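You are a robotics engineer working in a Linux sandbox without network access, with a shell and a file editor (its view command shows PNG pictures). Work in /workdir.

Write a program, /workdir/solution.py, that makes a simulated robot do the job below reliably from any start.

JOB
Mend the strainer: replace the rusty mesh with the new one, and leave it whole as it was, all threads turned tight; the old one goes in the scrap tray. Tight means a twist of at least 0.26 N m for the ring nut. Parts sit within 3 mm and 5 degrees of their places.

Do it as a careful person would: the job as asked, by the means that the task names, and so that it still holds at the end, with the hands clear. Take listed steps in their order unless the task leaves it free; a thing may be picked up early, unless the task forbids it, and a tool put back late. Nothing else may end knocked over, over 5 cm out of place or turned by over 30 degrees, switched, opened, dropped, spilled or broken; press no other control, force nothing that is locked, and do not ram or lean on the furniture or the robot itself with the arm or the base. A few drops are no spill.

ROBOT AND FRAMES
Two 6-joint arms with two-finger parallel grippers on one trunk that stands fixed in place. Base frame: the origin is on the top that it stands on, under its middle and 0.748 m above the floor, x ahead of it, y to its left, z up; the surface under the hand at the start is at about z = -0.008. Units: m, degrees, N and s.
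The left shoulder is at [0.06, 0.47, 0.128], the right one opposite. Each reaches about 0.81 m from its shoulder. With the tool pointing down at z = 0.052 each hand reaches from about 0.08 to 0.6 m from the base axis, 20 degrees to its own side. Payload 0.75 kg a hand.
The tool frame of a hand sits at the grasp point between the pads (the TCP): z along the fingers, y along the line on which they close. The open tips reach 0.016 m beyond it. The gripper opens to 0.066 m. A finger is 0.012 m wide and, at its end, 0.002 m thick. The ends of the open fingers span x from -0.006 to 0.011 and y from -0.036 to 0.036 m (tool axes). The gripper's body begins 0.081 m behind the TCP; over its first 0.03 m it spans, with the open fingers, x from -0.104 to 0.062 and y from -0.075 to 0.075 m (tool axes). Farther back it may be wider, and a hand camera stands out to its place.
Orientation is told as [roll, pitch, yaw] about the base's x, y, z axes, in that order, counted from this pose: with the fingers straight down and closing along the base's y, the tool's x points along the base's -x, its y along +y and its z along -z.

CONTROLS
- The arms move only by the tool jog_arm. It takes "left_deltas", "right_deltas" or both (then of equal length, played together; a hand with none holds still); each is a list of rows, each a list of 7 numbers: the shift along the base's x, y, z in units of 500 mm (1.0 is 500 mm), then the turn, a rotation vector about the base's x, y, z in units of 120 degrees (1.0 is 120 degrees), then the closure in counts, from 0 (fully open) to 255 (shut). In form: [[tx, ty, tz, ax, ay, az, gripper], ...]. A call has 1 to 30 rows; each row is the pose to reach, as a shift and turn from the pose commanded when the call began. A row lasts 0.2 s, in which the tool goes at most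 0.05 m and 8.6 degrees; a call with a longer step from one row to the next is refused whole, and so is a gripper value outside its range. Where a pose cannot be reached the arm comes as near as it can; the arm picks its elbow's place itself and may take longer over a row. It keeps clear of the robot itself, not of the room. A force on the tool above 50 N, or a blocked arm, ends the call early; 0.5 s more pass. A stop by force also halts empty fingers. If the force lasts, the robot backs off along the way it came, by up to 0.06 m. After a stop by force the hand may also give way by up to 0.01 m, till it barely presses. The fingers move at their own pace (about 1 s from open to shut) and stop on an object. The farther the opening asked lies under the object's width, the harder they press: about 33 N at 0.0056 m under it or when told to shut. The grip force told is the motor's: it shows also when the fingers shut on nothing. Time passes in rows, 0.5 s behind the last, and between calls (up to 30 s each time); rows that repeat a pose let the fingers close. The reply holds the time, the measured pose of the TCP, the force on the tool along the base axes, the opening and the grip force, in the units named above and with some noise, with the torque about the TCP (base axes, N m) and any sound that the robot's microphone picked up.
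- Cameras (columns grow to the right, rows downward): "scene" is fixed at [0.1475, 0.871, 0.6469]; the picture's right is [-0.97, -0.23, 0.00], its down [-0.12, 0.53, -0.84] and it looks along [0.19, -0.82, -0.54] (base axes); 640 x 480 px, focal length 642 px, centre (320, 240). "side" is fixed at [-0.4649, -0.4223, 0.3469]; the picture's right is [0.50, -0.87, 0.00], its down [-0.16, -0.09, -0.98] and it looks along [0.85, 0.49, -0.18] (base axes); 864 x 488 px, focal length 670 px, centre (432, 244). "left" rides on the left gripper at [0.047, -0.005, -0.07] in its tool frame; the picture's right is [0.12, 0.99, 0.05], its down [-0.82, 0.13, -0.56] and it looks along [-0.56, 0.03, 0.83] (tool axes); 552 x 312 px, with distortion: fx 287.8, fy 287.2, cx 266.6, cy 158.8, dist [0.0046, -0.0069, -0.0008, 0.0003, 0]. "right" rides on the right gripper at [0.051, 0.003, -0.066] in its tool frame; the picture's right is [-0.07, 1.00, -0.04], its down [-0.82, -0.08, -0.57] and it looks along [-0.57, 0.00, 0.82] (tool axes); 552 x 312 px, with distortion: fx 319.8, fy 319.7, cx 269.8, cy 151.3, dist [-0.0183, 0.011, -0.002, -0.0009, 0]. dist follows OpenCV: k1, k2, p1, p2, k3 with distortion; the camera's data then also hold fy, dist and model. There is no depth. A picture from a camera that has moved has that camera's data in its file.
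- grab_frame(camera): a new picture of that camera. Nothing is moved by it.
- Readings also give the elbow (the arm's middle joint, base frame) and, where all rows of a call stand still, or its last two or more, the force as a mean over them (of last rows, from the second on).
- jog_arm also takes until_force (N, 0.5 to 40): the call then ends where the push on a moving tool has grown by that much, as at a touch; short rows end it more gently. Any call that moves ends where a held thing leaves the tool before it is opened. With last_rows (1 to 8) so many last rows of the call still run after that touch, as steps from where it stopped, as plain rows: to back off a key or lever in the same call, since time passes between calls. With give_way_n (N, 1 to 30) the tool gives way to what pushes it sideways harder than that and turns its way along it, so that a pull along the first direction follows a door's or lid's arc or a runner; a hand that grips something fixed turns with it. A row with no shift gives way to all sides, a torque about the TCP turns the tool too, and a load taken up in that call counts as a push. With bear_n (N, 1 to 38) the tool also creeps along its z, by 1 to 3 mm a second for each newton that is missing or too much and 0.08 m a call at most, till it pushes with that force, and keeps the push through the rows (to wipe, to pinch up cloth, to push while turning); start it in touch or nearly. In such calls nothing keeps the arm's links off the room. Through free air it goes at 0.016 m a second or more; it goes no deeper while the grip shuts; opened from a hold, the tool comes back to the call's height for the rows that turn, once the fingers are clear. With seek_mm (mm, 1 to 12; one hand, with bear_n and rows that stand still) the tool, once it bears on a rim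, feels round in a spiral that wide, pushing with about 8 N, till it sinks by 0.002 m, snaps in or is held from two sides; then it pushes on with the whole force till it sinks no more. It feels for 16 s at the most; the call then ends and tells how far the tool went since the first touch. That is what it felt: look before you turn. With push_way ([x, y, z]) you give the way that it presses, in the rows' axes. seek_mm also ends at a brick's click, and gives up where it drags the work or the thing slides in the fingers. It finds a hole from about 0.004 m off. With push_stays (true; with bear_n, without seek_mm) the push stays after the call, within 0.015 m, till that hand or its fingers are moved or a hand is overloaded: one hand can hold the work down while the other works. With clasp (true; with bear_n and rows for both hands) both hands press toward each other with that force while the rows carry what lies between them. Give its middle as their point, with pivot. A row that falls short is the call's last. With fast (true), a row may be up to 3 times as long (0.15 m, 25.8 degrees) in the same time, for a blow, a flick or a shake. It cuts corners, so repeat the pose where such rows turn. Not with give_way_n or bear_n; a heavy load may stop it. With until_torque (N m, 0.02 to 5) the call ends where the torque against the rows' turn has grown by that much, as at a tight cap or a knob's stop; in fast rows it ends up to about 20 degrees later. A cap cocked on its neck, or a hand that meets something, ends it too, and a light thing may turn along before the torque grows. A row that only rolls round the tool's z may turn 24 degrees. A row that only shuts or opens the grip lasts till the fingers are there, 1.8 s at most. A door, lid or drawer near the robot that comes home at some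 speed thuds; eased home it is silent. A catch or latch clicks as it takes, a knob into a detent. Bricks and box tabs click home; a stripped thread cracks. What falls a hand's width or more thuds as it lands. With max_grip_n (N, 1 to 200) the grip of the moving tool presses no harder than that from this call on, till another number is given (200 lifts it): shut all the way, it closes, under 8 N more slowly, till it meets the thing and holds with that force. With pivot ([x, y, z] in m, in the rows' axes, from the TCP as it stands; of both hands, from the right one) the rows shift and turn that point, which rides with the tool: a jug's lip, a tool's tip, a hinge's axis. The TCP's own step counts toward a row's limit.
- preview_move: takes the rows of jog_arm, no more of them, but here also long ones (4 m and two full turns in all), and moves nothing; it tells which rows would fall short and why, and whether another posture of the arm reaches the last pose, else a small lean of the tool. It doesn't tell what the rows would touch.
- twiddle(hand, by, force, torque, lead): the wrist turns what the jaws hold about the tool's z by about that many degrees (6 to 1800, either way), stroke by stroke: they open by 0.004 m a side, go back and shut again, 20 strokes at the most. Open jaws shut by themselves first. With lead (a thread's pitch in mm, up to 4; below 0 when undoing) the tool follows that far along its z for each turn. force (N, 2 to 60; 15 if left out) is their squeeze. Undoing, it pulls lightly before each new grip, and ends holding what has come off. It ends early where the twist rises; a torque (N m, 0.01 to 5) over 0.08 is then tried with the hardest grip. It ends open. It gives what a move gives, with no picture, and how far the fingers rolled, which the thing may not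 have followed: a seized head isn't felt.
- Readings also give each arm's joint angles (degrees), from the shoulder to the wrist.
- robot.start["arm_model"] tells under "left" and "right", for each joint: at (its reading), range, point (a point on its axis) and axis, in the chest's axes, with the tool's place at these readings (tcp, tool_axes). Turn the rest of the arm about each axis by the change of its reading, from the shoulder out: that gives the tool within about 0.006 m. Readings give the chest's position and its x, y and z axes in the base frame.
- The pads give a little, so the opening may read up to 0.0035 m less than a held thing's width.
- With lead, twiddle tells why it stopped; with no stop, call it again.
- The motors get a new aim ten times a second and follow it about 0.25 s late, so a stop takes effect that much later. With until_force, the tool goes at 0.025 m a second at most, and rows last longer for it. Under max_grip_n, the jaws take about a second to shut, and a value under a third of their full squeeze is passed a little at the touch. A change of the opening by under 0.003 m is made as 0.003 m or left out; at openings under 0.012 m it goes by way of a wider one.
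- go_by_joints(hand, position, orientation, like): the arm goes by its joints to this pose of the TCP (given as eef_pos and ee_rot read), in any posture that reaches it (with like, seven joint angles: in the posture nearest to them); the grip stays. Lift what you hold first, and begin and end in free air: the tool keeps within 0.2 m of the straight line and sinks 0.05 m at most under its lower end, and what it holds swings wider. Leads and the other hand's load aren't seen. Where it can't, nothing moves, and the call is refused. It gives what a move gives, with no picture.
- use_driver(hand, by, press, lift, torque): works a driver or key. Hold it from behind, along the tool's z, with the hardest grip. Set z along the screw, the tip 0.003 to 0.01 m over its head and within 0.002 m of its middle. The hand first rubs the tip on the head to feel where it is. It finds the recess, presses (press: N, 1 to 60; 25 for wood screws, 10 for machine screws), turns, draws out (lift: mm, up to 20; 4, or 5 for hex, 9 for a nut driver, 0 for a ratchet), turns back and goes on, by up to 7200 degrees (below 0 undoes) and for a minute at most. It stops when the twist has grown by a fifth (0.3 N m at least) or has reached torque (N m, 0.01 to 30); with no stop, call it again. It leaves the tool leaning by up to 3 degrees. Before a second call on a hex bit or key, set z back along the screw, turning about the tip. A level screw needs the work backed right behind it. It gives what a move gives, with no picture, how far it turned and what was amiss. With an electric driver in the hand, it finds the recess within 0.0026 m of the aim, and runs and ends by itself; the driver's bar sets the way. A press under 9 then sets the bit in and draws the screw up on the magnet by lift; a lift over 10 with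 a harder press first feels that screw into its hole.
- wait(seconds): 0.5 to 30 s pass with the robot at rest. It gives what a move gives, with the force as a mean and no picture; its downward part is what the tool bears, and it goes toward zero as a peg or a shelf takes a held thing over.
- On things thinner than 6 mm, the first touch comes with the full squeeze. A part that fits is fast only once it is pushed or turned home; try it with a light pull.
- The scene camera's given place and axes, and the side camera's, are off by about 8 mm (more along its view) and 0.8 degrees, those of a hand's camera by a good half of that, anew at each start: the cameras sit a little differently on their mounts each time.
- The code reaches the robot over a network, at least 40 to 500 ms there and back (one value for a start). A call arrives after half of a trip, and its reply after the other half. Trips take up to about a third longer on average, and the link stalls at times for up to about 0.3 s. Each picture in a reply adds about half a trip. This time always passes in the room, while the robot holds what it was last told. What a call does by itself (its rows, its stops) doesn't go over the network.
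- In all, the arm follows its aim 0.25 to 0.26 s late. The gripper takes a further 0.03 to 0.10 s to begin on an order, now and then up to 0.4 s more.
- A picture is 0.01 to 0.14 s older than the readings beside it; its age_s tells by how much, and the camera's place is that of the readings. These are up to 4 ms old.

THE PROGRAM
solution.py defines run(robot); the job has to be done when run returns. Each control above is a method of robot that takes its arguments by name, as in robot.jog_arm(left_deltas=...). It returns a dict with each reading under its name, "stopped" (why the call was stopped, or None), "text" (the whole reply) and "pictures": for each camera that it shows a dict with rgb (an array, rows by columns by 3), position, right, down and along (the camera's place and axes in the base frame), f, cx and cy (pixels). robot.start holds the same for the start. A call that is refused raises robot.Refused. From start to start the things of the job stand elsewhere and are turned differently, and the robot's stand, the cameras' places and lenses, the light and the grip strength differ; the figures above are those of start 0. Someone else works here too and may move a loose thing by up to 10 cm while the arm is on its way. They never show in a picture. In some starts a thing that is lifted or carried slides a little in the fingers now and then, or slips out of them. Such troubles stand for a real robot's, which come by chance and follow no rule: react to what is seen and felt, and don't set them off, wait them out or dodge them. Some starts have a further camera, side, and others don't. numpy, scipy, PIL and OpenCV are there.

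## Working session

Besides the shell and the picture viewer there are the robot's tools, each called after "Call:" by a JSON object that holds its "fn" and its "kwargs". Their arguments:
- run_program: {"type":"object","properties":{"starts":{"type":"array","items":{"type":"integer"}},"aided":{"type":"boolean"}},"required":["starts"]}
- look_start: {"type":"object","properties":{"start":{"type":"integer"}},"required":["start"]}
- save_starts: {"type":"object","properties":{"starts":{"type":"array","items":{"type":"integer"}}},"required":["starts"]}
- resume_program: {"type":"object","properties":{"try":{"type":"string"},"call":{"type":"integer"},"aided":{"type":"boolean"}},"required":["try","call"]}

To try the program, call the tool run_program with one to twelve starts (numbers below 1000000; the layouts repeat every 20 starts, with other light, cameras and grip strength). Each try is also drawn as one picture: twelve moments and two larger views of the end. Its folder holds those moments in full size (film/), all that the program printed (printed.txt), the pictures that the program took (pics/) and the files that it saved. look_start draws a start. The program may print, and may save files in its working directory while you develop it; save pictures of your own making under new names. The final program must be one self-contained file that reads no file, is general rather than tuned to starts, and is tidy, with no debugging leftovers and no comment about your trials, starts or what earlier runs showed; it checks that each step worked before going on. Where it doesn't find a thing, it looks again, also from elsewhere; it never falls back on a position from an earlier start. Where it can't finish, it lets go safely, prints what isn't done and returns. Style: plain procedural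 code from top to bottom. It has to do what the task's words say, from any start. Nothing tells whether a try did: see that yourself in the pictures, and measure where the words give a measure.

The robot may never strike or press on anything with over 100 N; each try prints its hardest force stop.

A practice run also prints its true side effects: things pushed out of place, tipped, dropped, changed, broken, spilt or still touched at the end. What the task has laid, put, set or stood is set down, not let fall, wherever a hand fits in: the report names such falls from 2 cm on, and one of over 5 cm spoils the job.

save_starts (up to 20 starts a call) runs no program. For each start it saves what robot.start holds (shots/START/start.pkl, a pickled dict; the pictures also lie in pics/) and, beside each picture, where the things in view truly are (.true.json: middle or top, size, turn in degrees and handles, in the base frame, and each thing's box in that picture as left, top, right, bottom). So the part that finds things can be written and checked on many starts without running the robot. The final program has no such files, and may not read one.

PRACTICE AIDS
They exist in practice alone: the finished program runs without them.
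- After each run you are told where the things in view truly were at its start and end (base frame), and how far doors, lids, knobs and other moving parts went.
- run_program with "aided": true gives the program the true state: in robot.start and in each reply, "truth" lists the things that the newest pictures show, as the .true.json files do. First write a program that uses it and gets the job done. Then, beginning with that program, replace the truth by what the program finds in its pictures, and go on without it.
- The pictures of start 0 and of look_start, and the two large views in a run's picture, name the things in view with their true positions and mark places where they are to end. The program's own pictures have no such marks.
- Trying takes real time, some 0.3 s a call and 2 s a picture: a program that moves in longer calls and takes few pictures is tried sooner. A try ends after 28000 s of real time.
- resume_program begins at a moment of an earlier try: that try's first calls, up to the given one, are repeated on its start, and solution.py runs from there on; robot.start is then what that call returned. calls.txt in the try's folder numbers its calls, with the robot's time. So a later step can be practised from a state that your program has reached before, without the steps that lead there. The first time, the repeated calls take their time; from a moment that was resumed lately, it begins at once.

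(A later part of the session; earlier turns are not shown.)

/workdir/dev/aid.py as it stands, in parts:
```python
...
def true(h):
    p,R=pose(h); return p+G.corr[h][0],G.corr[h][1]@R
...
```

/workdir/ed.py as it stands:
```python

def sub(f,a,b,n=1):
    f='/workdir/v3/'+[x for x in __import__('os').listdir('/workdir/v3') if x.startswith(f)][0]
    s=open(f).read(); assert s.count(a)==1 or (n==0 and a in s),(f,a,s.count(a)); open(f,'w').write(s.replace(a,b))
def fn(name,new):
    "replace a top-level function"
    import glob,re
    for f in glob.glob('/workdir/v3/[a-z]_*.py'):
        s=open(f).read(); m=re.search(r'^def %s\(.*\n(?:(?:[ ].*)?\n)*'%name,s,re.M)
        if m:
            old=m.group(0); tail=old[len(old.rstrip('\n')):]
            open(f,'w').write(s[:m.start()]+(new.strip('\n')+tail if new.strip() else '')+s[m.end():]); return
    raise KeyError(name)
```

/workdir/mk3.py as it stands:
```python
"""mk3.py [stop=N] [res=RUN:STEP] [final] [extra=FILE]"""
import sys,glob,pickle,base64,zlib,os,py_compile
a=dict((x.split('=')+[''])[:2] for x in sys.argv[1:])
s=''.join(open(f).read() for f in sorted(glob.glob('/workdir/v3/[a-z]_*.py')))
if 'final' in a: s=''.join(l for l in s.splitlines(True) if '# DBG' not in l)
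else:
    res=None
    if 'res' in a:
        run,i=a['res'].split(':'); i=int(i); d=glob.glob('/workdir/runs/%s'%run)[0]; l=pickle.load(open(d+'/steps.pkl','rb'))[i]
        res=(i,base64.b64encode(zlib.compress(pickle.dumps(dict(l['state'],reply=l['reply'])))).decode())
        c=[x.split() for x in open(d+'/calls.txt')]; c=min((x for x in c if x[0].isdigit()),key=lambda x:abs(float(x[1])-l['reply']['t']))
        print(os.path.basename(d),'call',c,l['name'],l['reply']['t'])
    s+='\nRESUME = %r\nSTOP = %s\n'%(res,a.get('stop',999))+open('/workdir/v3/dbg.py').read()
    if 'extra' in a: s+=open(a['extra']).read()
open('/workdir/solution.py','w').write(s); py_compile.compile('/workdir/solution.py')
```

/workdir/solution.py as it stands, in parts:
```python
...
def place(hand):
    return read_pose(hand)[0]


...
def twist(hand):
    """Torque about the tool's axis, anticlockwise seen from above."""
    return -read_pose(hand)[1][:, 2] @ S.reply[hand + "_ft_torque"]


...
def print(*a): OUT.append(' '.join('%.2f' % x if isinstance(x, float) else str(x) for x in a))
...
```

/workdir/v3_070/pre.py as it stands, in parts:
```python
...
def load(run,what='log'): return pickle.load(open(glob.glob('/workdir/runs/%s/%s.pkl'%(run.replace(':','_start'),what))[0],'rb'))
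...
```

```bash
cd /workdir; grep -n '"knob"' v3_knoboff/*.py | cut -c1-220; grep -n -A12 "^def set_aside" v3_knoboff/*.py | cut -c1-160 | head -20; grep -l "lift knob\|seat knob" runs/*/out.txt | wc -l; grep -h "lift knob\|seat knob" runs/*/out.txt | head -6; ls start0/pics
```

```text
v3_knoboff/c_shapes.py:12:    "knob": dict(rims=[(24.1, 12.1, 48), (21.6, 16.2, 48), (24.1, -0.5, 48)], flanks=[(24.1, 0, 12, 4)],
v3_knoboff/c_shapes.py:15:SEATS = {"head": 0, "neck": 0, "post": 0, "mesh": 46, "plug": 93, "bowl": 50, "ring": 46.8, "knob": 134}
v3_knoboff/c_shapes.py:30:    "knob": part("knob", "red", 24, 16, 18.5, 46.8, WIDE, 32, [17], 9, 28),
v3_knoboff/e_find.py:140:    if "knob" in S.stack:
v3_knoboff/g_job.py:96:    S.stack = stack_of("ring", "bowl", "knob")
v3_knoboff/g_job.py:213:        (set_aside, worker, "knob", 135, ("ring", "bowl")),
v3_knoboff/g_job.py:223:        (fit_part, worker, "knob", ("ring", "bowl", "knob")),
v3_knoboff/g_job.py:117:def set_aside(hand, name, apart, rest):
v3_knoboff/g_job.py-118-    take_turn(hand)
v3_knoboff/g_job.py-119-    spot = free_spot(hand, name, apart)
v3_knoboff/g_job.py-120-    if PARTS[name].shape in S.stack:
v3_knoboff/g_job.py-121-        lift_off(hand, name, rest)
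v3_knoboff/g_job.py-122-    if S.held[hand]:
v3_knoboff/g_job.py-123-        put_down(hand, spot)
v3_knoboff/g_job.py-124-
v3_knoboff/g_job.py-125-
v3_knoboff/g_job.py-126-def draw_plug():
v3_knoboff/g_job.py-127-    take_turn("left")
v3_knoboff/g_job.py-128-    lift_off("left", "plug", ("neck", "post"))
v3_knoboff/g_job.py-129-    S.held["left"].stack["mesh"] = SEATS["mesh"] - SEATS["plug"]
2
lift knob False 16.10 0.25 0.09 [-0.7  0.2 -0.2] [-3.8  4.8 17.3]
seat knob [ -0.   -0.4 133.5] -0.52
lift knob False 14.80 0.15 0.30 [ 2.4 -1.5  2.7] [-0.7  1.9 14.8]
lift knob False 14.90 0.14 0.29 [ 3.4 -3.7  1.8] [ 0.1  0.  15.2]
000_left.json
000_left.png
000_right.json
000_right.png
000_scene.json
000_scene.png
000_side.json
000_side.png
```

View /workdir/runs/070_start416/film.png

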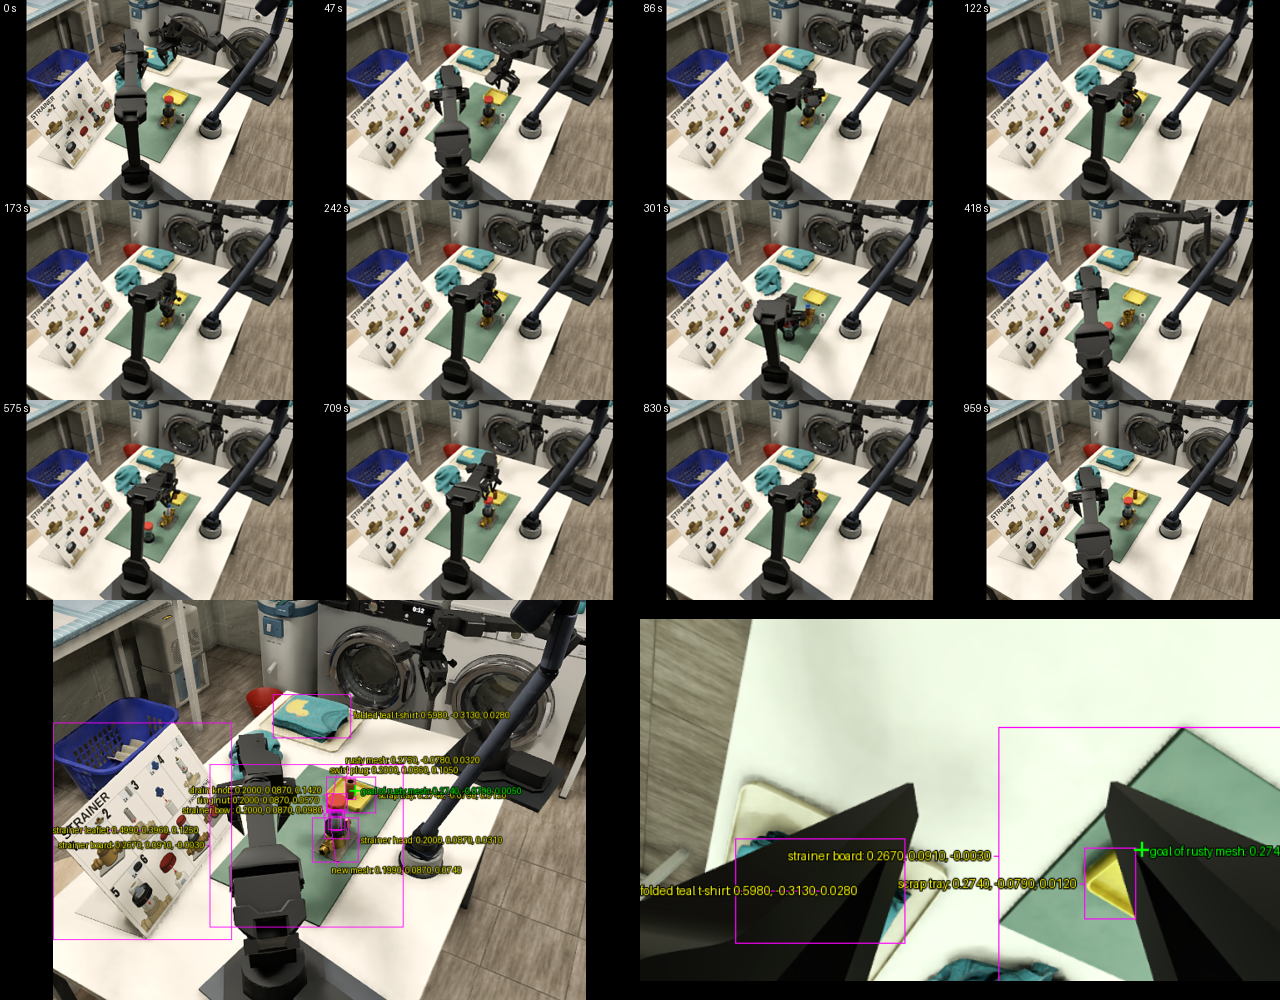

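```bash
cd /workdir; cat > /tmp/a.py <<'E'
import glob,json,cv2,numpy as np
c=[]
for f in glob.glob('shots/*/pics/*.true.json'):
    d=json.load(open(f)); d=d if isinstance(d,list) else d.get('things',d)
    for t in d:
        if 'leaflet' in t['name']:
            b=t.get('box') or t.get('bbox')
            if b: c.append(((b[2]-b[0])*(b[3]-b[1]),f,b))
c=[x for x in sorted(c,reverse=True) if 'scene' in x[1]]
ims=[]
for a,f,b in c[:60]:
    im=cv2.imread(f.replace('.true.json','.png'))[int(b[1]):int(b[3]),int(b[0]):int(b[2])]
    ims.append((cv2.Laplacian(cv2.GaussianBlur(im,(0,0),.8),cv2.CV_32F).std(),im))
im=max(ims,key=lambda x:x[0])[1]
cv2.imwrite('/tmp/m.png',cv2.resize(im,None,fx=3.3,fy=3.3,interpolation=cv2.INTER_CUBIC))
E
python3 /tmp/a.py
```

```text
(no output)
```

View /tmp/m.png

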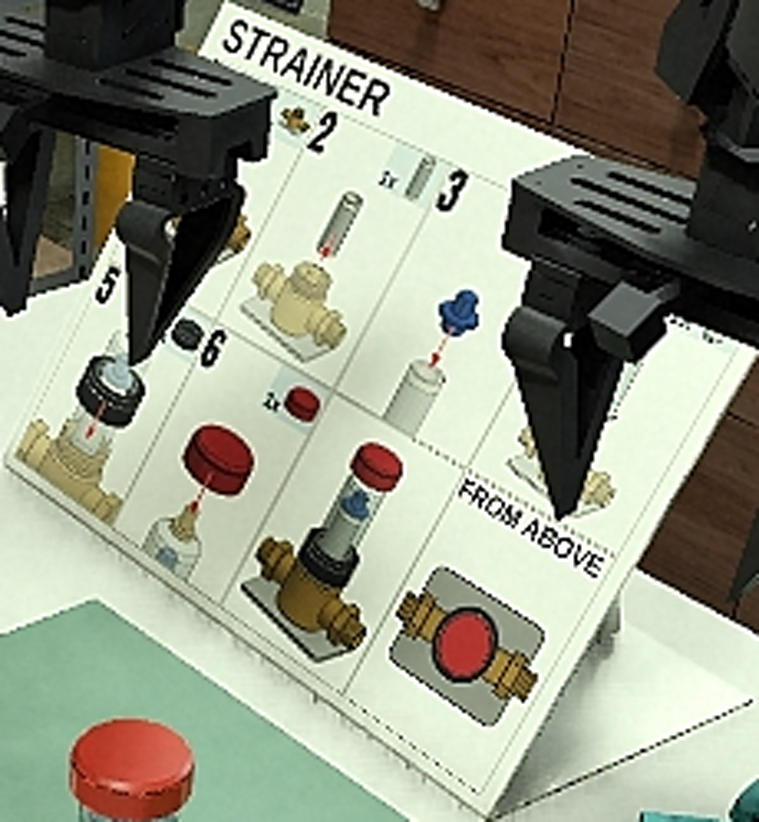

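```bash
cd /workdir; cat xp/drops.py; for d in runs/054_*; do echo $d $(grep -c . $d/out.txt) $(grep -c "apart" $d/out.txt) $(grep "Trouble" $d/out.txt | sort | uniq -c | cut -c1-70 | tr '\n' ';'); done; diff <(sed -n '/^RESUME/,$p' runs/054_start327/solution.py | tail -32) <(tail -32 xp/drops.py) | head
```

```text
def _T(name):
    t = TRUTH.get({'plug': 'swirl plug', 'bowl': 'strainer bowl', 'old mesh': 'rusty mesh'}.get(name, name))
    return t and (np.array(t['centre']) * 1000, t['tilt'], t['t'])
def drop(name, height):
    hand = fitter(name)
    take_turn(hand)
    for _ in range(300):
        p = S.head[hand] + [RNG.uniform(-90, 60), SIDE[hand] * RNG.uniform(-20, 220), 0]
        if p[0] > 170 and all(norm((p - q)[:2]) > r + 85 for q, r, _ in obstacles(hand)): break
    p[2] = max(p[2] + height, safe_height(hand, p, p) - 10)
    travel(hand, p, posture(outward(hand, p) + RNG.uniform(-90, 90), RNG.uniform(0, 30)))
    print('DROP', name, place(hand)); grip(hand, 60); grip(hand, 0); S.troubled = True
def fetch(name):
    hand = fitter(name); take_turn(hand)
    if not can_seat(hand, name):
        set_aside(hand); take(hand, name)
    print('GOT', name, _T(name), opening(hand), S.reply['t'])
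def cycles(name, n):
    for i in range(n):
        drop(name, RNG.uniform(60, 120))
        if not attempt(fetch, name): print('Not done', name, _T(name)); return False
    return True
def _run(robot):
    global RNG
    begin(robot)
    RNG = np.random.default_rng(int(abs(np.array(robot.start['left_joint angles'] + robot.start['right_joint angles']) @ np.arange(14) * 100)) % 100003)
    for s in (survey, open_up, draw_plug, free_old_mesh, scrap):
        if not attempt(s): return
    cycles('plug', 4)
runs/054_start321 42 5 1 Trouble: the fingers missed the plug.; 5 Trouble: the plug is nowhere to be seen.;
runs/054_start325 45 5 6 Trouble: the hand does not get at the lying plug.;
runs/054_start327 64 5 8 Trouble: the hand does not get at the lying plug.;
runs/054_start331 60 29 3 Trouble: the fingers missed the plug.; 3 Trouble: there is no room to put the plug down.;
runs/054_start334 33 5 1 raise Trouble("the %s arm was stopped: %s" % (hand, S.repl; 1 <run_path>.Trouble: the left arm was stopped: stopped in row 7;
runs/054_start338 110 22 3 Trouble: the fingers missed the plug.; 1 Trouble: the hand does not get at the lying plug.; 5 Trouble: the plug is nowhere to be seen.; 1 Trouble: the plug stood upside down.;
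1,2d0
<         open('out.txt', 'w').write('\n'.join(OUT) + '\n')
<         _print('\n'.join(o[:300] for o in OUT if o.startswith(('Trouble', 'END', 'Not done'))), 'steps', len(STEPS), 't', S.reply['t'], 'L', len(LOG), 'M', len(MOVES))
```

```bash
cd /workdir; python3 mk3.py extra=xp/drops.py
```

```text
(no output)
```

Call:
{"fn": "run_program", "kwargs": {"starts": [331,338,334,323], "aided": true}}

```text
start 331: the program ran to its end; ended at 968 s after 672 calls; force stops 0; side effects: wf swirl is still touched; picture: runs/072_start331/film.png
truly, at the start (base frame, m): new mesh middle [0.111, -0.169, 0.03], turned 177.0 degrees; swirl plug middle [0.207, -0.016, 0.106], turned -88.0 degrees; strainer bowl middle [0.207, -0.016, 0.1], turned -88.0 degrees; ring nut middle [0.207, -0.016, 0.058], turned -88.0 degrees; drain knob middle [0.207, -0.016, 0.143], turned -88.0 degrees; rusty mesh middle [0.207, -0.016, 0.076], turned -88.0 degrees; scrap top [0.28, -0.202, 0.006], turned 89.0 degrees; strainer head middle [0.207, -0.016, 0.032], turned -88.0 degrees; scrap tray middle [0.28, -0.202, 0.013], turned 89.0 degrees; strainer board middle [0.258, -0.019, -0.002], turned -101.0 degrees; teal t-shirt middle [0.506, -0.245, 0.026], its own corners (two of the hem, then the upper outer ends) [[0.585, -0.256, -0.005], [0.512, -0.25, -0.005], [0.477, -0.139, -0.005], [0.545, -0.331, -0.005]], the middle of its top edge [0.428, -0.207, -0.001], 20% lying open; strainer leaflet middle [0.591, 0.085, 0.127], turned -102.0 degrees; folded teal t-shirt middle [0.415, -0.517, 0.029], turned 80.0 degrees; folded teal t-shirt middle [0.415, -0.511, 0.008], turned 78.0 degrees; linen tray middle [0.416, -0.514, 0.0], turned 79.0 degrees
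truly, at the end (base frame, m): new mesh middle [0.111, -0.17, 0.03], turned 177.0 degrees; swirl plug middle [0.233, 0.177, 0.246], turned -125.0 degrees; strainer bowl middle [0.326, -0.058, 0.05], turned -66.0 degrees; ring nut middle [0.326, -0.059, 0.012], turned -7.0 degrees; drain knob middle [0.326, -0.058, 0.093], turned -66.0 degrees; rusty mesh middle [0.281, -0.205, 0.034], turned 143.0 degrees; scrap top [0.28, -0.203, 0.006], turned 89.0 degrees; scrap tray middle [0.28, -0.203, 0.013], turned 89.0 degrees; strainer head middle [0.206, -0.02, 0.032], turned -88.0 degrees; strainer board middle [0.258, -0.02, -0.002], turned -101.0 degrees; teal t-shirt middle [0.506, -0.245, 0.026], its own corners (two of the hem, then the upper outer ends) [[0.585, -0.256, -0.005], [0.512, -0.25, -0.005], [0.477, -0.139, -0.005], [0.545, -0.331, -0.005]], the middle of its top edge [0.428, -0.207, -0.001], 20% lying open; strainer leaflet middle [0.591, 0.085, 0.127], turned -102.0 degrees; folded teal t-shirt middle [0.415, -0.517, 0.029], turned 80.0 degrees
Trouble: the fingers missed the plug.
Trouble: the plug stood upside down.
Trouble: the fingers missed the plug.
Trouble: the plug stood upside down.
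Trouble: the fingers missed the plug.
Trouble: the right hand does not see what is held out.
Not done plug (array([205.,  20., 270.]), 113, None) steps 8 t 968.1 L 156 M 508

start 338: the program ran to its end; ended at 617 s after 341 calls; force stops 0; side effects: none; picture: runs/072_start338/film.png
truly, at the start (base frame, m): new mesh middle [0.184, -0.182, 0.028], turned -75.0 degrees; swirl plug middle [0.217, 0.047, 0.104], turned -85.0 degrees; strainer bowl middle [0.217, 0.047, 0.098], turned -85.0 degrees; ring nut middle [0.217, 0.047, 0.057], turned -85.0 degrees; drain knob middle [0.217, 0.047, 0.141], turned -85.0 degrees; rusty mesh middle [0.217, 0.047, 0.074], turned -85.0 degrees; scrap top [0.336, -0.107, 0.004], turned -130.0 degrees; scrap tray middle [0.336, -0.107, 0.011], turned -130.0 degrees; strainer head middle [0.217, 0.047, 0.03], turned -85.0 degrees; strainer board middle [0.273, 0.041, -0.004], turned -87.0 degrees; teal t-shirt middle [0.568, -0.12, 0.024], its own corners (two of the hem, then the upper outer ends) [[0.646, -0.112, -0.006], [0.575, -0.123, -0.007], [0.514, -0.024, -0.007], [0.626, -0.194, -0.007]], the middle of its top edge [0.483, -0.101, -0.003], 20% lying open; strainer leaflet middle [0.544, 0.291, 0.125], turned -86.0 degrees; folded teal t-shirt middle [0.544, -0.405, 0.027], turned 93.0 degrees; folded teal t-shirt middle [0.542, -0.4, 0.006], turned 92.0 degrees; linen tray middle [0.543, -0.402, -0.002], turned 93.0 degrees
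truly, at the end (base frame, m): new mesh middle [0.184, -0.181, 0.028], turned -75.0 degrees; swirl plug middle [0.34, 0.03, 0.012], turned -157.0 degrees; strainer bowl middle [0.22, 0.206, 0.048], turned -123.0 degrees; ring nut middle [0.219, 0.206, 0.01], turned -77.0 degrees; drain knob middle [0.22, 0.206, 0.091], turned -114.0 degrees; rusty mesh middle [0.337, -0.103, 0.032], turned 139.0 degrees; scrap top [0.336, -0.106, 0.004], turned -130.0 degrees; strainer board middle [0.273, 0.042, -0.004], turned -87.0 degrees; strainer head middle [0.221, 0.054, 0.03], turned -81.0 degrees; scrap tray middle [0.336, -0.106, 0.011], turned -130.0 degrees; teal t-shirt middle [0.568, -0.12, 0.024], its own corners (two of the hem, then the upper outer ends) [[0.646, -0.112, -0.006], [0.575, -0.123, -0.007], [0.514, -0.024, -0.007], [0.626, -0.194, -0.007]], the middle of its top edge [0.483, -0.101, -0.003], 20% lying open; strainer leaflet middle [0.544, 0.291, 0.125], turned -86.0 degrees; folded teal t-shirt middle [0.544, -0.405, 0.027], turned 93.0 degrees; folded teal t-shirt middle [0.542, -0.4, 0.006], turned 92.0 degrees; linen tray middle [0.543, -0.402, -0.002], turned 93.0 degrees
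Trouble: the hand does not get at the lying plug.
Trouble: the hand does not get at the lying plug.
Trouble: the hand does not get at the lying plug.
Trouble: the hand does not get at the lying plug.
Trouble: the hand does not get at the lying plug.
Trouble: the hand does not get at the lying plug.
Not done plug (array([340.,  30.,  12.]), 122, None) steps 6 t 616.0 L 73 M 262

start 334: the program ran to its end; ended at 678 s after 460 calls; force stops 0; side effects: none; picture: runs/072_start334/film.png
truly, at the start (base frame, m): new mesh middle [0.189, -0.121, 0.029], turned -48.0 degrees; swirl plug middle [0.288, -0.043, 0.105], turned -100.0 degrees; strainer bowl middle [0.288, -0.043, 0.099], turned -100.0 degrees; ring nut middle [0.288, -0.043, 0.058], turned -100.0 degrees; drain knob middle [0.288, -0.043, 0.143], turned -100.0 degrees; rusty mesh middle [0.288, -0.043, 0.075], turned -100.0 degrees; scrap top [0.384, -0.211, 0.005], turned 159.0 degrees; strainer head middle [0.288, -0.043, 0.031], turned -100.0 degrees; scrap tray middle [0.384, -0.211, 0.012], turned 159.0 degrees; strainer board middle [0.343, -0.019, -0.003], turned -93.0 degrees; teal t-shirt middle [0.619, -0.209, 0.025], its own corners (two of the hem, then the upper outer ends) [[0.698, -0.209, -0.005], [0.626, -0.213, -0.005], [0.576, -0.108, -0.006], [0.669, -0.289, -0.006]], the middle of its top edge [0.537, -0.182, -0.002], 20% lying open; folded teal t-shirt middle [0.566, -0.491, 0.028], turned 87.0 degrees; folded teal t-shirt middle [0.565, -0.485, 0.007], turned 86.0 degrees; linen tray middle [0.566, -0.488, -0.001], turned 87.0 degrees; strainer leaflet middle [0.657, 0.209, 0.126], turned -94.0 degrees
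truly, at the end (base frame, m): new mesh middle [0.188, -0.122, 0.029], turned -48.0 degrees; swirl plug middle [0.129, 0.043, 0.005], turned -79.0 degrees; strainer bowl middle [0.249, -0.194, 0.049], turned 26.0 degrees; ring nut middle [0.25, -0.194, 0.011], turned 76.0 degrees; drain knob middle [0.249, -0.194, 0.093], turned 26.0 degrees; rusty mesh middle [0.384, -0.206, 0.033], turned 53.0 degrees; scrap top [0.384, -0.211, 0.005], turned 159.0 degrees; strainer head middle [0.281, -0.048, 0.031], turned -94.0 degrees; strainer board middle [0.342, -0.02, -0.003], turned -93.0 degrees; scrap tray middle [0.384, -0.211, 0.012], turned 159.0 degrees; folded teal t-shirt middle [0.566, -0.491, 0.028], turned 87.0 degrees
Trouble: the plug stood upside down.
Trouble: the hand does not get at the lying plug.
Trouble: the hand does not get at the lying plug.
Trouble: the hand does not get at the lying plug.
Trouble: the hand does not get at the lying plug.
Trouble: the hand does not get at the lying plug.
Trouble: the hand does not get at the lying plug.
Not done plug (array([129.,  43.,   5.]), 122, None) steps 8 t 677.5 L 102 M 349

start 323: the program ran to its end; ended at 656 s after 336 calls; force stops 0; side effects: none; picture: runs/072_start323/film.png
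truly, at the start (base frame, m): new mesh middle [0.17, 0.067, 0.029], turned 51.0 degrees; swirl plug middle [0.259, 0.061, 0.105], turned -91.0 degrees; strainer bowl middle [0.259, 0.061, 0.099], turned -91.0 degrees; ring nut middle [0.259, 0.061, 0.057], turned -91.0 degrees; drain knob middle [0.259, 0.061, 0.142], turned -91.0 degrees; rusty mesh middle [0.259, 0.061, 0.075], turned -91.0 degrees; scrap top [0.374, -0.094, 0.005], turned -16.0 degrees; strainer head middle [0.259, 0.061, 0.031], turned -91.0 degrees; scrap tray middle [0.374, -0.094, 0.012], turned -16.0 degrees; strainer board middle [0.316, 0.061, -0.003], turned -85.0 degrees; strainer leaflet middle [0.59, 0.322, 0.126], turned -78.0 degrees; teal t-shirt middle [0.617, -0.088, 0.025], its own corners (two of the hem, then the upper outer ends) [[0.696, -0.076, -0.006], [0.625, -0.091, -0.006], [0.56, 0.006, -0.006], [0.679, -0.16, -0.006]], the middle of its top edge [0.532, -0.072, -0.002], 20% lying open
truly, at the end (base frame, m): new mesh middle [0.17, 0.068, 0.029], turned 51.0 degrees; swirl plug middle [0.301, 0.205, 0.013], turned 5.0 degrees; strainer bowl middle [0.257, 0.211, 0.049], turned -38.0 degrees; ring nut middle [0.258, 0.212, 0.011], turned 21.0 degrees; drain knob middle [0.257, 0.211, 0.092], turned -38.0 degrees; rusty mesh middle [0.371, -0.09, 0.033], turned 136.0 degrees; scrap top [0.374, -0.093, 0.005], turned -16.0 degrees; strainer head middle [0.258, 0.066, 0.031], turned -92.0 degrees; strainer board middle [0.316, 0.062, -0.003], turned -85.0 degrees; strainer leaflet middle [0.59, 0.322, 0.126], turned -78.0 degrees; scrap tray middle [0.374, -0.093, 0.012], turned -16.0 degrees
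Trouble: the hand does not get at the lying plug.
Trouble: the hand does not get at the lying plug.
Trouble: the hand does not get at the lying plug.
Trouble: the hand does not get at the lying plug.
Trouble: the hand does not get at the lying plug.
Trouble: the hand does not get at the lying plug.
Not done plug (array([301., 205.,  13.]), 122, None) steps 6 t 654.8 L 73 M 257
```

```bash
cd /workdir && grep -n "def screw" -A75 v3/g_job*.py | head -150
```

```text
206:def screw():
207-    """The ring nut seats at its proper height only on a centred bowl; where it runs deeper, it is backed off for another go."""
208-    hand = S.worker
209-    palm = straddle(hand)
210-    run_down(hand, palm)
211-    for goes_left in reversed(range(5)):
212-        turn_back(hand, palm)
213-        centre_bowl(hand, palm)
214-        if tighten(hand, palm) > RING_DEEP + 0.15 or not goes_left:
215-            break
216-        S.stack["ring"] = RING_DEEP
217-        crack_loose(hand)
218-        turn_ring(hand, -slack(), 15, PUSH)
219-        leave_ring(hand)
220-    leave_ring(hand)
221-    turn_back(hand, palm)
222-
223-
224-# ---------------------------------------------------------------- the job
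225-
226-def begin(robot):
227-    S.robot, S.reply = robot, robot.start
228-    S.arm = {hand: arm_model(robot.start, hand) for hand in HANDS}
229-    S.lean = {hand: np.eye(3) for hand in HANDS}
230-    S.skew, S.closure, S.held = dict.fromkeys(HANDS, 0.0), dict.fromkeys(HANDS, 0), dict.fromkeys(HANDS)
231-    S.aim = {hand: forward(hand, read_joints(hand) + 0.67 * SAG)[:2] for hand in HANDS}
232-    S.strain = {hand: np.zeros(6) for hand in HANDS}
233-    S.white = {hand: white_of(robot.start["pictures"][hand]) for hand in HANDS}
234-    S.mount, S.told_mount, S.head, S.heading, S.loose, S.last_seen = {}, {}, {}, {}, {}, {}
235-    S.tray, S.mirages, S.at_work, S.troubled = None, [], set(HANDS), False
236-    set_stage(WHOLE)
237-    for hand in HANDS:
238-        calibrate(hand, robot.start["pictures"][hand])
239-
240-
241-def survey():
242-    for hand in HANDS:
243-        take_turn(hand)
244-        find_head(hand)
245-        square_up(hand)
246-    S.worker = min(HANDS, key=lambda hand: stretch(hand, S.head[hand]))
247-    S.first_heading = S.heading[S.worker]
248-    find_tray("right")
249-    find_standing("right", "new mesh")
250-
251-
252-def open_up():
253-    """Undo the ring nut and set the bowl aside, with the nut and the knob on it."""
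254-    hand = S.worker
255-    if S.stage == WHOLE:
256-        unscrew()
257-        spot = free_spot(hand, "bowl")
258-        lift_off(hand, "bowl")
259-        put_down(hand, spot)
260-    set_aside(hand)
261-
262-
263-def draw_plug():
264-    take_turn("left")
265-    if S.stage == PLUGGED:
266-        lift_off("left", "plug")
267-
268-
269-def free_old_mesh():
270-    """Take the old mesh off the head or, where it has come along with the plug, off that."""
271-    if S.held["right"] or "old mesh" in S.last_seen:
272-        return
273-    hanging = S.held["left"].stack if S.held["left"] else {}
274-    hanging["mesh"] = SEATS["mesh"] - SEATS["plug"]
275-    take_turn("right")
276-    set_stage(BARE)
277-    if gauge(find_head("right"), "old mesh"):
278-        del hanging["mesh"]
279-        set_stage(MESHED)
280-        lift_off("right", "old mesh")
281-    elif S.held["left"]:
```

```bash
cd /workdir && cat mk3.py && wc -l v3/*.py && grep -n "def twist" -A12 v3/*.py
```

```text
"""mk3.py [stop=N] [res=RUN:STEP] [final] [extra=FILE]"""
import sys,glob,pickle,base64,zlib,os,py_compile
a=dict((x.split('=')+[''])[:2] for x in sys.argv[1:])
s=''.join(open(f).read() for f in sorted(glob.glob('/workdir/v3/[a-z]_*.py')))
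if 'final' in a: s=''.join(l for l in s.splitlines(True) if '# DBG' not in l)
else:
    res=None
    if 'res' in a:
        run,i=a['res'].split(':'); i=int(i); d=glob.glob('/workdir/runs/%s'%run)[0]; l=pickle.load(open(d+'/steps.pkl','rb'))[i]
        res=(i,base64.b64encode(zlib.compress(pickle.dumps(dict(l['state'],reply=l['reply'])))).decode())
        c=[x.split() for x in open(d+'/calls.txt')]; c=min((x for x in c if x[0].isdigit()),key=lambda x:abs(float(x[1])-l['reply']['t']))
        print(os.path.basename(d),'call',c,l['name'],l['reply']['t'])
    s+='\nRESUME = %r\nSTOP = %s\n'%(res,a.get('stop',999))+open('/workdir/v3/dbg.py').read()
    if 'extra' in a: s+=open(a['extra']).read()
open('/workdir/solution.py','w').write(s); py_compile.compile('/workdir/solution.py')
  329 v3/a_motion.py
  342 v3/b_vision.py
   54 v3/c_shapes.py
  120 v3/d_room.py
   56 v3/dbg.py
  375 v3/e_find.py
  312 v3/f_handle.py
  400 v3/g_job.py
   25 v3/pre.py
 2013 total
v3/a_motion.py:155:def twist(hand):
v3/a_motion.py-156-    """Torque about the tool's axis, anticlockwise seen from above."""
v3/a_motion.py-157-    return -read_pose(hand)[1][:, 2] @ S.reply[hand + "_ft_torque"]
v3/a_motion.py-158-
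v3/a_motion.py-159-
v3/a_motion.py-160-def wrist(hand):
v3/a_motion.py-161-    """How far the wrist is rolled from its middle, anticlockwise seen from above."""
v3/a_motion.py-162-    angles = read_joints(hand)
v3/a_motion.py-163-    return angles[5] * np.sign(forward(hand, angles)[2][5, 5])
v3/a_motion.py-164-
v3/a_motion.py-165-
v3/a_motion.py-166-def lean(hand, p):
v3/a_motion.py-167-    """How the hand truly leans from its reading; that swings with the arm."""
```

```bash
cd /workdir && sed -n 1,222p v3/g_job.py
```

```text
# ---------------------------------------------------------------- the ring nut

PITCH, RING_WIDTH, BOWL_WIDTH, STROKE = 2.0, 55, 38.5, 150
RING_LOOSE, RING_NEAR, RING_DEEP = 53.0, 47.2, 46.5
MOUTH_RADIUS, MOUTH_HEIGHT = 15.9, 60
TIGHT, FIRM, PUSH = 0.26, 0.42, 8


def straddle(hand):
    """Lower the open hand over the knob; gives the height that it reads when its palm touches."""
    take_turn(hand)
    grip(hand, WIDE)
    find_head(hand)
    R = head_stance(hand, 180)
    come_over(hand, 180, R)
    hover(hand, 125, R, 1.5)
    hover(hand, 85, R, 0.9)
    if not feel(hand, S.head[hand] + 70 * UP, R, 5, 1.5):
        raise Trouble("the hand did not meet the knob")
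    print("palm", place(hand) - S.head[hand])  # DBG
    return place(hand)[2]


def swivel(hand, angle, height):
    """Roll the wrist of the open hand to this angle, at this height round the bowl; gives the tool's upright axes."""
    glide(hand, np.r_[place(hand)[:2], height], posture(yaw_of(tool_axes(hand))))
    roll(hand, angle - wrist(hand))
    sight_head(watch(hand), (3, 3, 1.5, 0.5, 0.5, 6))
    return posture(yaw_of(tool_axes(hand)))


def ring_and_bowl(hand):
    """In the tool's axes: where the ring nut lies, and how far off its middle the bowl's mouth shows through the clear wall."""
    view, stack = watch(hand), {"ring": S.stack["ring"] - MOUTH_HEIGHT}
    ring = track(view, stack, S.head[hand] + MOUTH_HEIGHT * UP, np.eye(3), (1.5, 1.5, 1, 0.1, 0.1, 0.01)).origin
    angles, steps = np.radians(np.arange(-66, 67, 2)), np.linspace(-2, 2, 81)
    ways = np.c_[np.cos(angles), np.sin(angles)]
    points = ring + (MOUTH_RADIUS + steps)[:, None] * (ways @ view.tool[:, :2].T * [1, 1, 0])[:, None]
    blue = view.picture["rgb"] @ np.float32([-0.35, 0, 1])
    fan = cv2.remap(blue, pixels_of(view, points).astype(np.float32), None, cv2.INTER_CUBIC, borderMode=cv2.BORDER_REPLICATE)
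    edge, shift = steps[np.gradient(cv2.GaussianBlur(fan, (0, 0), sigmaX=6, sigmaY=1.5), axis=1).argmax(1)], np.zeros(2)
    for loss in ("soft_l1", "cauchy"):
        shift = least_squares(lambda x: ways @ x - edge, shift, loss=loss, f_scale=0.15).x
    return (view.tool.T @ (ring - view.tcp))[:2], shift


def grip_ring(hand, start, height):
    """Take hold of the ring nut at this height, with the wrist rolled to this angle."""
    for _ in range(3):
        R = swivel(hand, start, height + 7)
        hover(hand, height + 2 - floor(hand), R, 0.9)
        for _ in range(4):
            settle(hand, np.r_[S.head[hand][:2], height], R, 1.1, 0.6)
            rest(hand)
            if -0.8 < place(hand)[2] - height < 0.6 and norm((place(hand) - S.head[hand])[:2]) < 1.5:
                break
        print("grip", place(hand) - np.r_[S.head[hand][:2], height], S.heading[hand] - S.first_heading)  # DBG
        if abs(grip(hand, RING_WIDTH - 7) - RING_WIDTH) < 3:
            return
        grip(hand, WIDE)
        height -= 0.7
    raise Trouble("the fingers miss the ring nut")


def centre_bowl(hand, palm):
    """Lightly pinch the loose bowl from two sides by turns until it shows in the nut's middle from both.
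    The hand stands a little off the axis, so that rolling the wrist shifts the fingers finely."""
    centred = False
    for side in range(8):
        R = swivel(hand, 90 * (side % 2), palm + 14)
        settle(hand, np.r_[(S.head[hand] - 3 * R[:, 0])[:2], palm + 11], R, 0.6, 1)
        rest(hand)
        rec = []  # DBG
        for pinches in range(12):
            ring, bowl = ring_and_bowl(hand)
            rec.append('%.2f,%.2f(%.1f)' % (*bowl, ring[1]))  # DBG
            if centred and abs(bowl[1]) < 0.13:
                print("  pinch", *rec)  # DBG
                return
            centred = abs(bowl[1]) < 0.11
            if centred:
                break
            roll(hand, bearing([8, bowl[1] if pinches else -ring[1]]))
            grip(hand, BOWL_WIDTH)
            grip(hand, BOWL_WIDTH + 8)
        grip(hand, WIDE)
        print("  pinch", *rec)  # DBG


def bear(hand, force):
    """Press on the strainer with this force, which keeps it from turning on the board."""
    for _ in range(8):
        if abs(force - support(hand)) > 3:
            roll(hand, 0, press=np.clip(force - support(hand), -12, 12))


def turn_ring(hand, angle, step, force):
    """One part of a stroke, in which the hand follows the thread and keeps its push; gives how far it turned."""
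    rise, before = min(angle / 360 * PITCH, RING_LOOSE - S.stack["ring"]), wrist(hand)
    roll(hand, angle, step, rise, 0.6 * (force - support(hand)))
    if opening(hand) < RING_WIDTH - 4:
        raise Trouble("the fingers slipped off the ring nut")
    turned = wrist(hand) - before
    S.stack["ring"] = np.clip(S.stack["ring"] + turned / 360 * PITCH, RING_DEEP, RING_LOOSE)
    return turned


def leave_ring(hand):
    rest(hand)
    grip(hand, WIDE)


def crack_loose(hand):
    """Start the held ring nut turning back, slowly and pressing hard."""
    bear(hand, 25)
    for _ in range(4):
        turn_ring(hand, 6, 2, 25)
    if twist(hand) < -0.3:
        raise Trouble("the ring nut sticks")


def unscrew():
    hand = S.worker
    palm, undone = straddle(hand), 0
    for _ in range(12):
        grip_ring(hand, -STROKE, palm + 3)
        if not undone:
            crack_loose(hand)
        bear(hand, PUSH)
        while wrist(hand) < STROKE - 5 and not fell_short():
            undone += turn_ring(hand, min(60, STROKE - wrist(hand)), 15, PUSH)
        leave_ring(hand)
        if undone > 1380:
            return
    raise Trouble("the ring nut does not come undone")


def slack():
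    """How far the ring nut may still be turned quickly."""
    return (S.stack["ring"] - RING_NEAR) / PITCH * 360


def run_down(hand, palm):
    """Turn the ring nut down in long strokes to just short of its seat."""
    for _ in range(10):
        if slack() < 10:
            return
        grip_ring(hand, STROKE, palm + 3.5 + slack() / 300)
        bear(hand, PUSH)
        while slack() > 5 and wrist(hand) > 5 - STROKE and place(hand)[2] > palm + 1 and twist(hand) < TIGHT and not fell_short():
            turn_ring(hand, -min(45, wrist(hand) + STROKE, slack()), 15, PUSH)
        if twist(hand) > TIGHT:
            S.stack["ring"] = RING_NEAR
        leave_ring(hand)


def head_turn(hand):
    """How far the head has been turned clockwise on the board."""
    return wrap(S.first_heading - S.heading[hand], 180)


def turn_back(hand, palm):
    """Where the head has turned along on the board, take its weight by the ring nut and turn it back to how it stood."""
    for _ in range(3):
        swivel(hand, broadside(hand), palm + 14)
        print("head turn", head_turn(hand))  # DBG
        if abs(head_turn(hand)) < 12:
            return
        grip_ring(hand, broadside(hand), palm + 3.4)
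        p = place(hand)
        glide(hand, p + 8 * UP, tool_axes(hand), 3)
        print("lifted", place(hand) - p, support(hand))  # DBG
        roll(hand, head_turn(hand), 3)
        feel(hand, p - 5 * UP, tool_axes(hand), 5)
        leave_ring(hand)


def tighten(hand, palm):
    """Turn on in small steps until the twist is well above the one asked for; that margin shrinks while pads or head slip.
    The palm is kept off the knob, so that all the twist goes into the ring nut. Gives the nut's height where it last ran free."""
    idle, wanted, free = [0.05], FIRM, S.stack["ring"]
    for _ in range(8):
        grip_ring(hand, 30, palm + 3.4)
        if head_turn(hand) > 20:
            raise Trouble("the head turns along with the ring nut")
        bear(hand, 9)
        efforts = 0
        while wrist(hand) > -STROKE and place(hand)[2] > palm + 1 and efforts < 9 and not fell_short():
            turn_ring(hand, -1.8, 2, 10 + 1.5 * efforts)
            if twist(hand) < np.median(idle) + 0.1:
                idle.append(twist(hand))
                free = S.stack["ring"]
            elif twist(hand) > np.median(idle) + 0.18:
                efforts += 1
                nudge(hand, rows=3)
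                print("tight", twist(hand), np.median(idle), wanted, place(hand)[2] - palm, support(hand), (RING_LOOSE - free) * 180)  # DBG
                if twist(hand) > np.median(idle) + wanted and place(hand)[2] > palm + 1:
                    return free
                wanted = max(wanted - 0.012, TIGHT + 0.05)
        leave_ring(hand)
    raise Trouble("the ring nut does not get tight")


def screw():
    """The ring nut seats at its proper height only on a centred bowl; where it runs deeper, it is backed off for another go."""
    hand = S.worker
    palm = straddle(hand)
    run_down(hand, palm)
    for goes_left in reversed(range(5)):
        turn_back(hand, palm)
        centre_bowl(hand, palm)
        if tighten(hand, palm) > RING_DEEP + 0.15 or not goes_left:
            break
        S.stack["ring"] = RING_DEEP
        crack_loose(hand)
        turn_ring(hand, -slack(), 15, PUSH)
        leave_ring(hand)
    leave_ring(hand)
    turn_back(hand, palm)
```

```bash
cd /workdir && sed -n 222,400p v3/g_job.py
```

```text
# ---------------------------------------------------------------- the job

def begin(robot):
    S.robot, S.reply = robot, robot.start
    S.arm = {hand: arm_model(robot.start, hand) for hand in HANDS}
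    S.lean = {hand: np.eye(3) for hand in HANDS}
    S.skew, S.closure, S.held = dict.fromkeys(HANDS, 0.0), dict.fromkeys(HANDS, 0), dict.fromkeys(HANDS)
    S.aim = {hand: forward(hand, read_joints(hand) + 0.67 * SAG)[:2] for hand in HANDS}
    S.strain = {hand: np.zeros(6) for hand in HANDS}
    S.white = {hand: white_of(robot.start["pictures"][hand]) for hand in HANDS}
    S.mount, S.told_mount, S.head, S.heading, S.loose, S.last_seen = {}, {}, {}, {}, {}, {}
    S.tray, S.mirages, S.at_work, S.troubled = None, [], set(HANDS), False
    set_stage(WHOLE)
    for hand in HANDS:
        calibrate(hand, robot.start["pictures"][hand])


def survey():
    for hand in HANDS:
        take_turn(hand)
        find_head(hand)
        square_up(hand)
    S.worker = min(HANDS, key=lambda hand: stretch(hand, S.head[hand]))
    S.first_heading = S.heading[S.worker]
    find_tray("right")
    find_standing("right", "new mesh")


def open_up():
    """Undo the ring nut and set the bowl aside, with the nut and the knob on it."""
    hand = S.worker
    if S.stage == WHOLE:
        unscrew()
        spot = free_spot(hand, "bowl")
        lift_off(hand, "bowl")
        put_down(hand, spot)
    set_aside(hand)


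def draw_plug():
    take_turn("left")
    if S.stage == PLUGGED:
        lift_off("left", "plug")


def free_old_mesh():
    """Take the old mesh off the head or, where it has come along with the plug, off that."""
    if S.held["right"] or "old mesh" in S.last_seen:
        return
    hanging = S.held["left"].stack if S.held["left"] else {}
    hanging["mesh"] = SEATS["mesh"] - SEATS["plug"]
    take_turn("right")
    set_stage(BARE)
    if gauge(find_head("right"), "old mesh"):
        del hanging["mesh"]
        set_stage(MESHED)
        lift_off("right", "old mesh")
    elif S.held["left"]:
        hand_over("left", "old mesh")


def scrap():
    take_turn("right")
    for _ in range(5):
        find_tray("right")
        if S.held["right"]:
            put_down("right", S.tray)
        elif norm((middle_of("old mesh", find_part("right", "old mesh")) - S.tray)[:2]) < 45:
            return
        else:
            take("right", "old mesh")
    raise Trouble("the old mesh has not been seen in the tray")


def fit_part(name):
    """Put a part on the head and see that it sits there; if it sits badly, it is taken off again."""
    kind, hand = PARTS[name], fitter(name)
    take_turn(hand)
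    if S.stage < kind.stage:
        if not can_seat(hand, name):
            set_aside(hand)
            take(hand, name, tilt_for(hand, S.head[hand] + carry_height(name) * UP))
        seat(hand, name)
    else:
        find_head(hand)
    if name == "bowl":
        S.stack["ring"] = RING_LOOSE
    view = watch(hand)
    sight_head(view)
    sitting = gauge(view, name) or gauge(find_head(hand), name)
    if not sitting:
        set_stage(kind.stage - 1)
        S.last_seen[name] = S.head[hand]
        raise Trouble("the %s is not on the head" % name)
    if sitting[0] > (3.5 if name == "bowl" else 8) or sitting[1] > 9:
        lift_off(hand, name)
        raise Trouble("the %s sat badly" % name)


def press_plug():
    """Press on the plug's disc with both finger tips until plug and mesh are home."""
    hand = "left"
    find_head(hand)
    R = head_stance(hand, 150)
    for force in (26, 33, 40):
        come_over(hand, 140, R)
        hover(hand, SEATS["plug"] + PARTS["plug"].hold, R, 0.9)
        close_in(hand, "plug", S.head[hand] + SEATS["plug"] * UP, R)
        feel(hand, place(hand) - 15 * UP, tool_axes(hand), force)
        ease(hand)
        grip(hand, PARTS["plug"].gape)
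        rise, slant = gauge(hover(hand, 145, R, 2), "plug") or (np.inf, np.inf)
        if rise < 2.4 and slant < 3:
            return
    if rise > 4 or slant > 5:
        raise Trouble("the plug does not go home")


def clear_hands():
    for hand in HANDS:
        set_aside(hand)
    take_turn(None)


def recover():
    """After trouble: see what is still held, open the empty hands, rise clear of everything and finish standing a part up."""
    S.reply = S.robot.wait(seconds=1.5)
    for hand in HANDS:
        if S.held[hand] and opening(hand) < 5:
            lose(hand)
        if hand in S.at_work:
            ease(hand)
            if not S.held[hand]:
                grip(hand, WIDE)
            p, R = place(hand), tool_axes(hand)
            glide(hand, drawn_in(hand, np.r_[p[:2], max(p[2], safe_height(hand, p, p))], R), R, 10)
    for hand, held in dict(S.held).items():
        if held and (held.awry or hand != fitter(held.name)):
            set_aside(hand)


def attempt(step, *arguments):
    """Do a step, several times over if need be; tells whether it worked."""
    for _ in range(6):
        try:
            if S.troubled:
                recover()
            S.troubled = False
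            step(*arguments)
            return True
        except (Trouble, S.robot.Refused) as trouble:
            print("Trouble: %s." % trouble)
            S.troubled = True
    return False


def run(robot):
    begin(robot)
    steps = [
        ("find the parts", survey),
        ("open the strainer", open_up),
        ("draw the plug", draw_plug),
        ("take the old mesh out", free_old_mesh),
        ("put the old mesh in the tray", scrap),
        ("fit the new mesh", fit_part, "new mesh"),
        ("fit the plug", fit_part, "plug"),
        ("press the plug home", press_plug),
        ("fit the bowl", fit_part, "bowl"),
        ("tighten the ring nut", screw),
    ]
    stuck = False
    for text, step, *arguments in steps:
        if stuck or not attempt(step, *arguments):
            print("Not done: %s." % text)
            stuck = stuck or step is not scrap
    if not attempt(clear_hands):
        print("Not done: take the hands clear.")
```

```bash
cd /workdir && python3 - <<'E'
from ed import *
sub('g_','''                if twist(hand) > np.median(idle) + wanted and place(hand)[2] > palm + 1:
                    return free
''','''                if twist(hand) > np.median(idle) + wanted and place(hand)[2] > palm + 1:
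                    print("The ring nut is tightened with %.2f N m." % (twist(hand) - np.median(idle)))
                    return free
''')
E
python3 mk3.py final && python3 lint.py; cp solution.py final_073.py; cp -r v3 v3_073; wc solution.py; grep -n "print(" solution.py; grep -n "open(\|pickle\|truth" solution.py
```

```text
unused top ['run']
unused describe {'patch', 'colour', 'gates', 'height', 'radius', 'stage', 'width', 'hold', 'push', 'gape', 'draw'}
attrs never read []
 1914 11453 84787 solution.py
1713:                    print("The ring nut is tightened with %.2f N m." % (twist(hand) - np.median(idle)))
1889:            print("Trouble: %s." % trouble)
1911:            print("Not done: %s." % text)
1914:        print("Not done: take the hands clear.")
```

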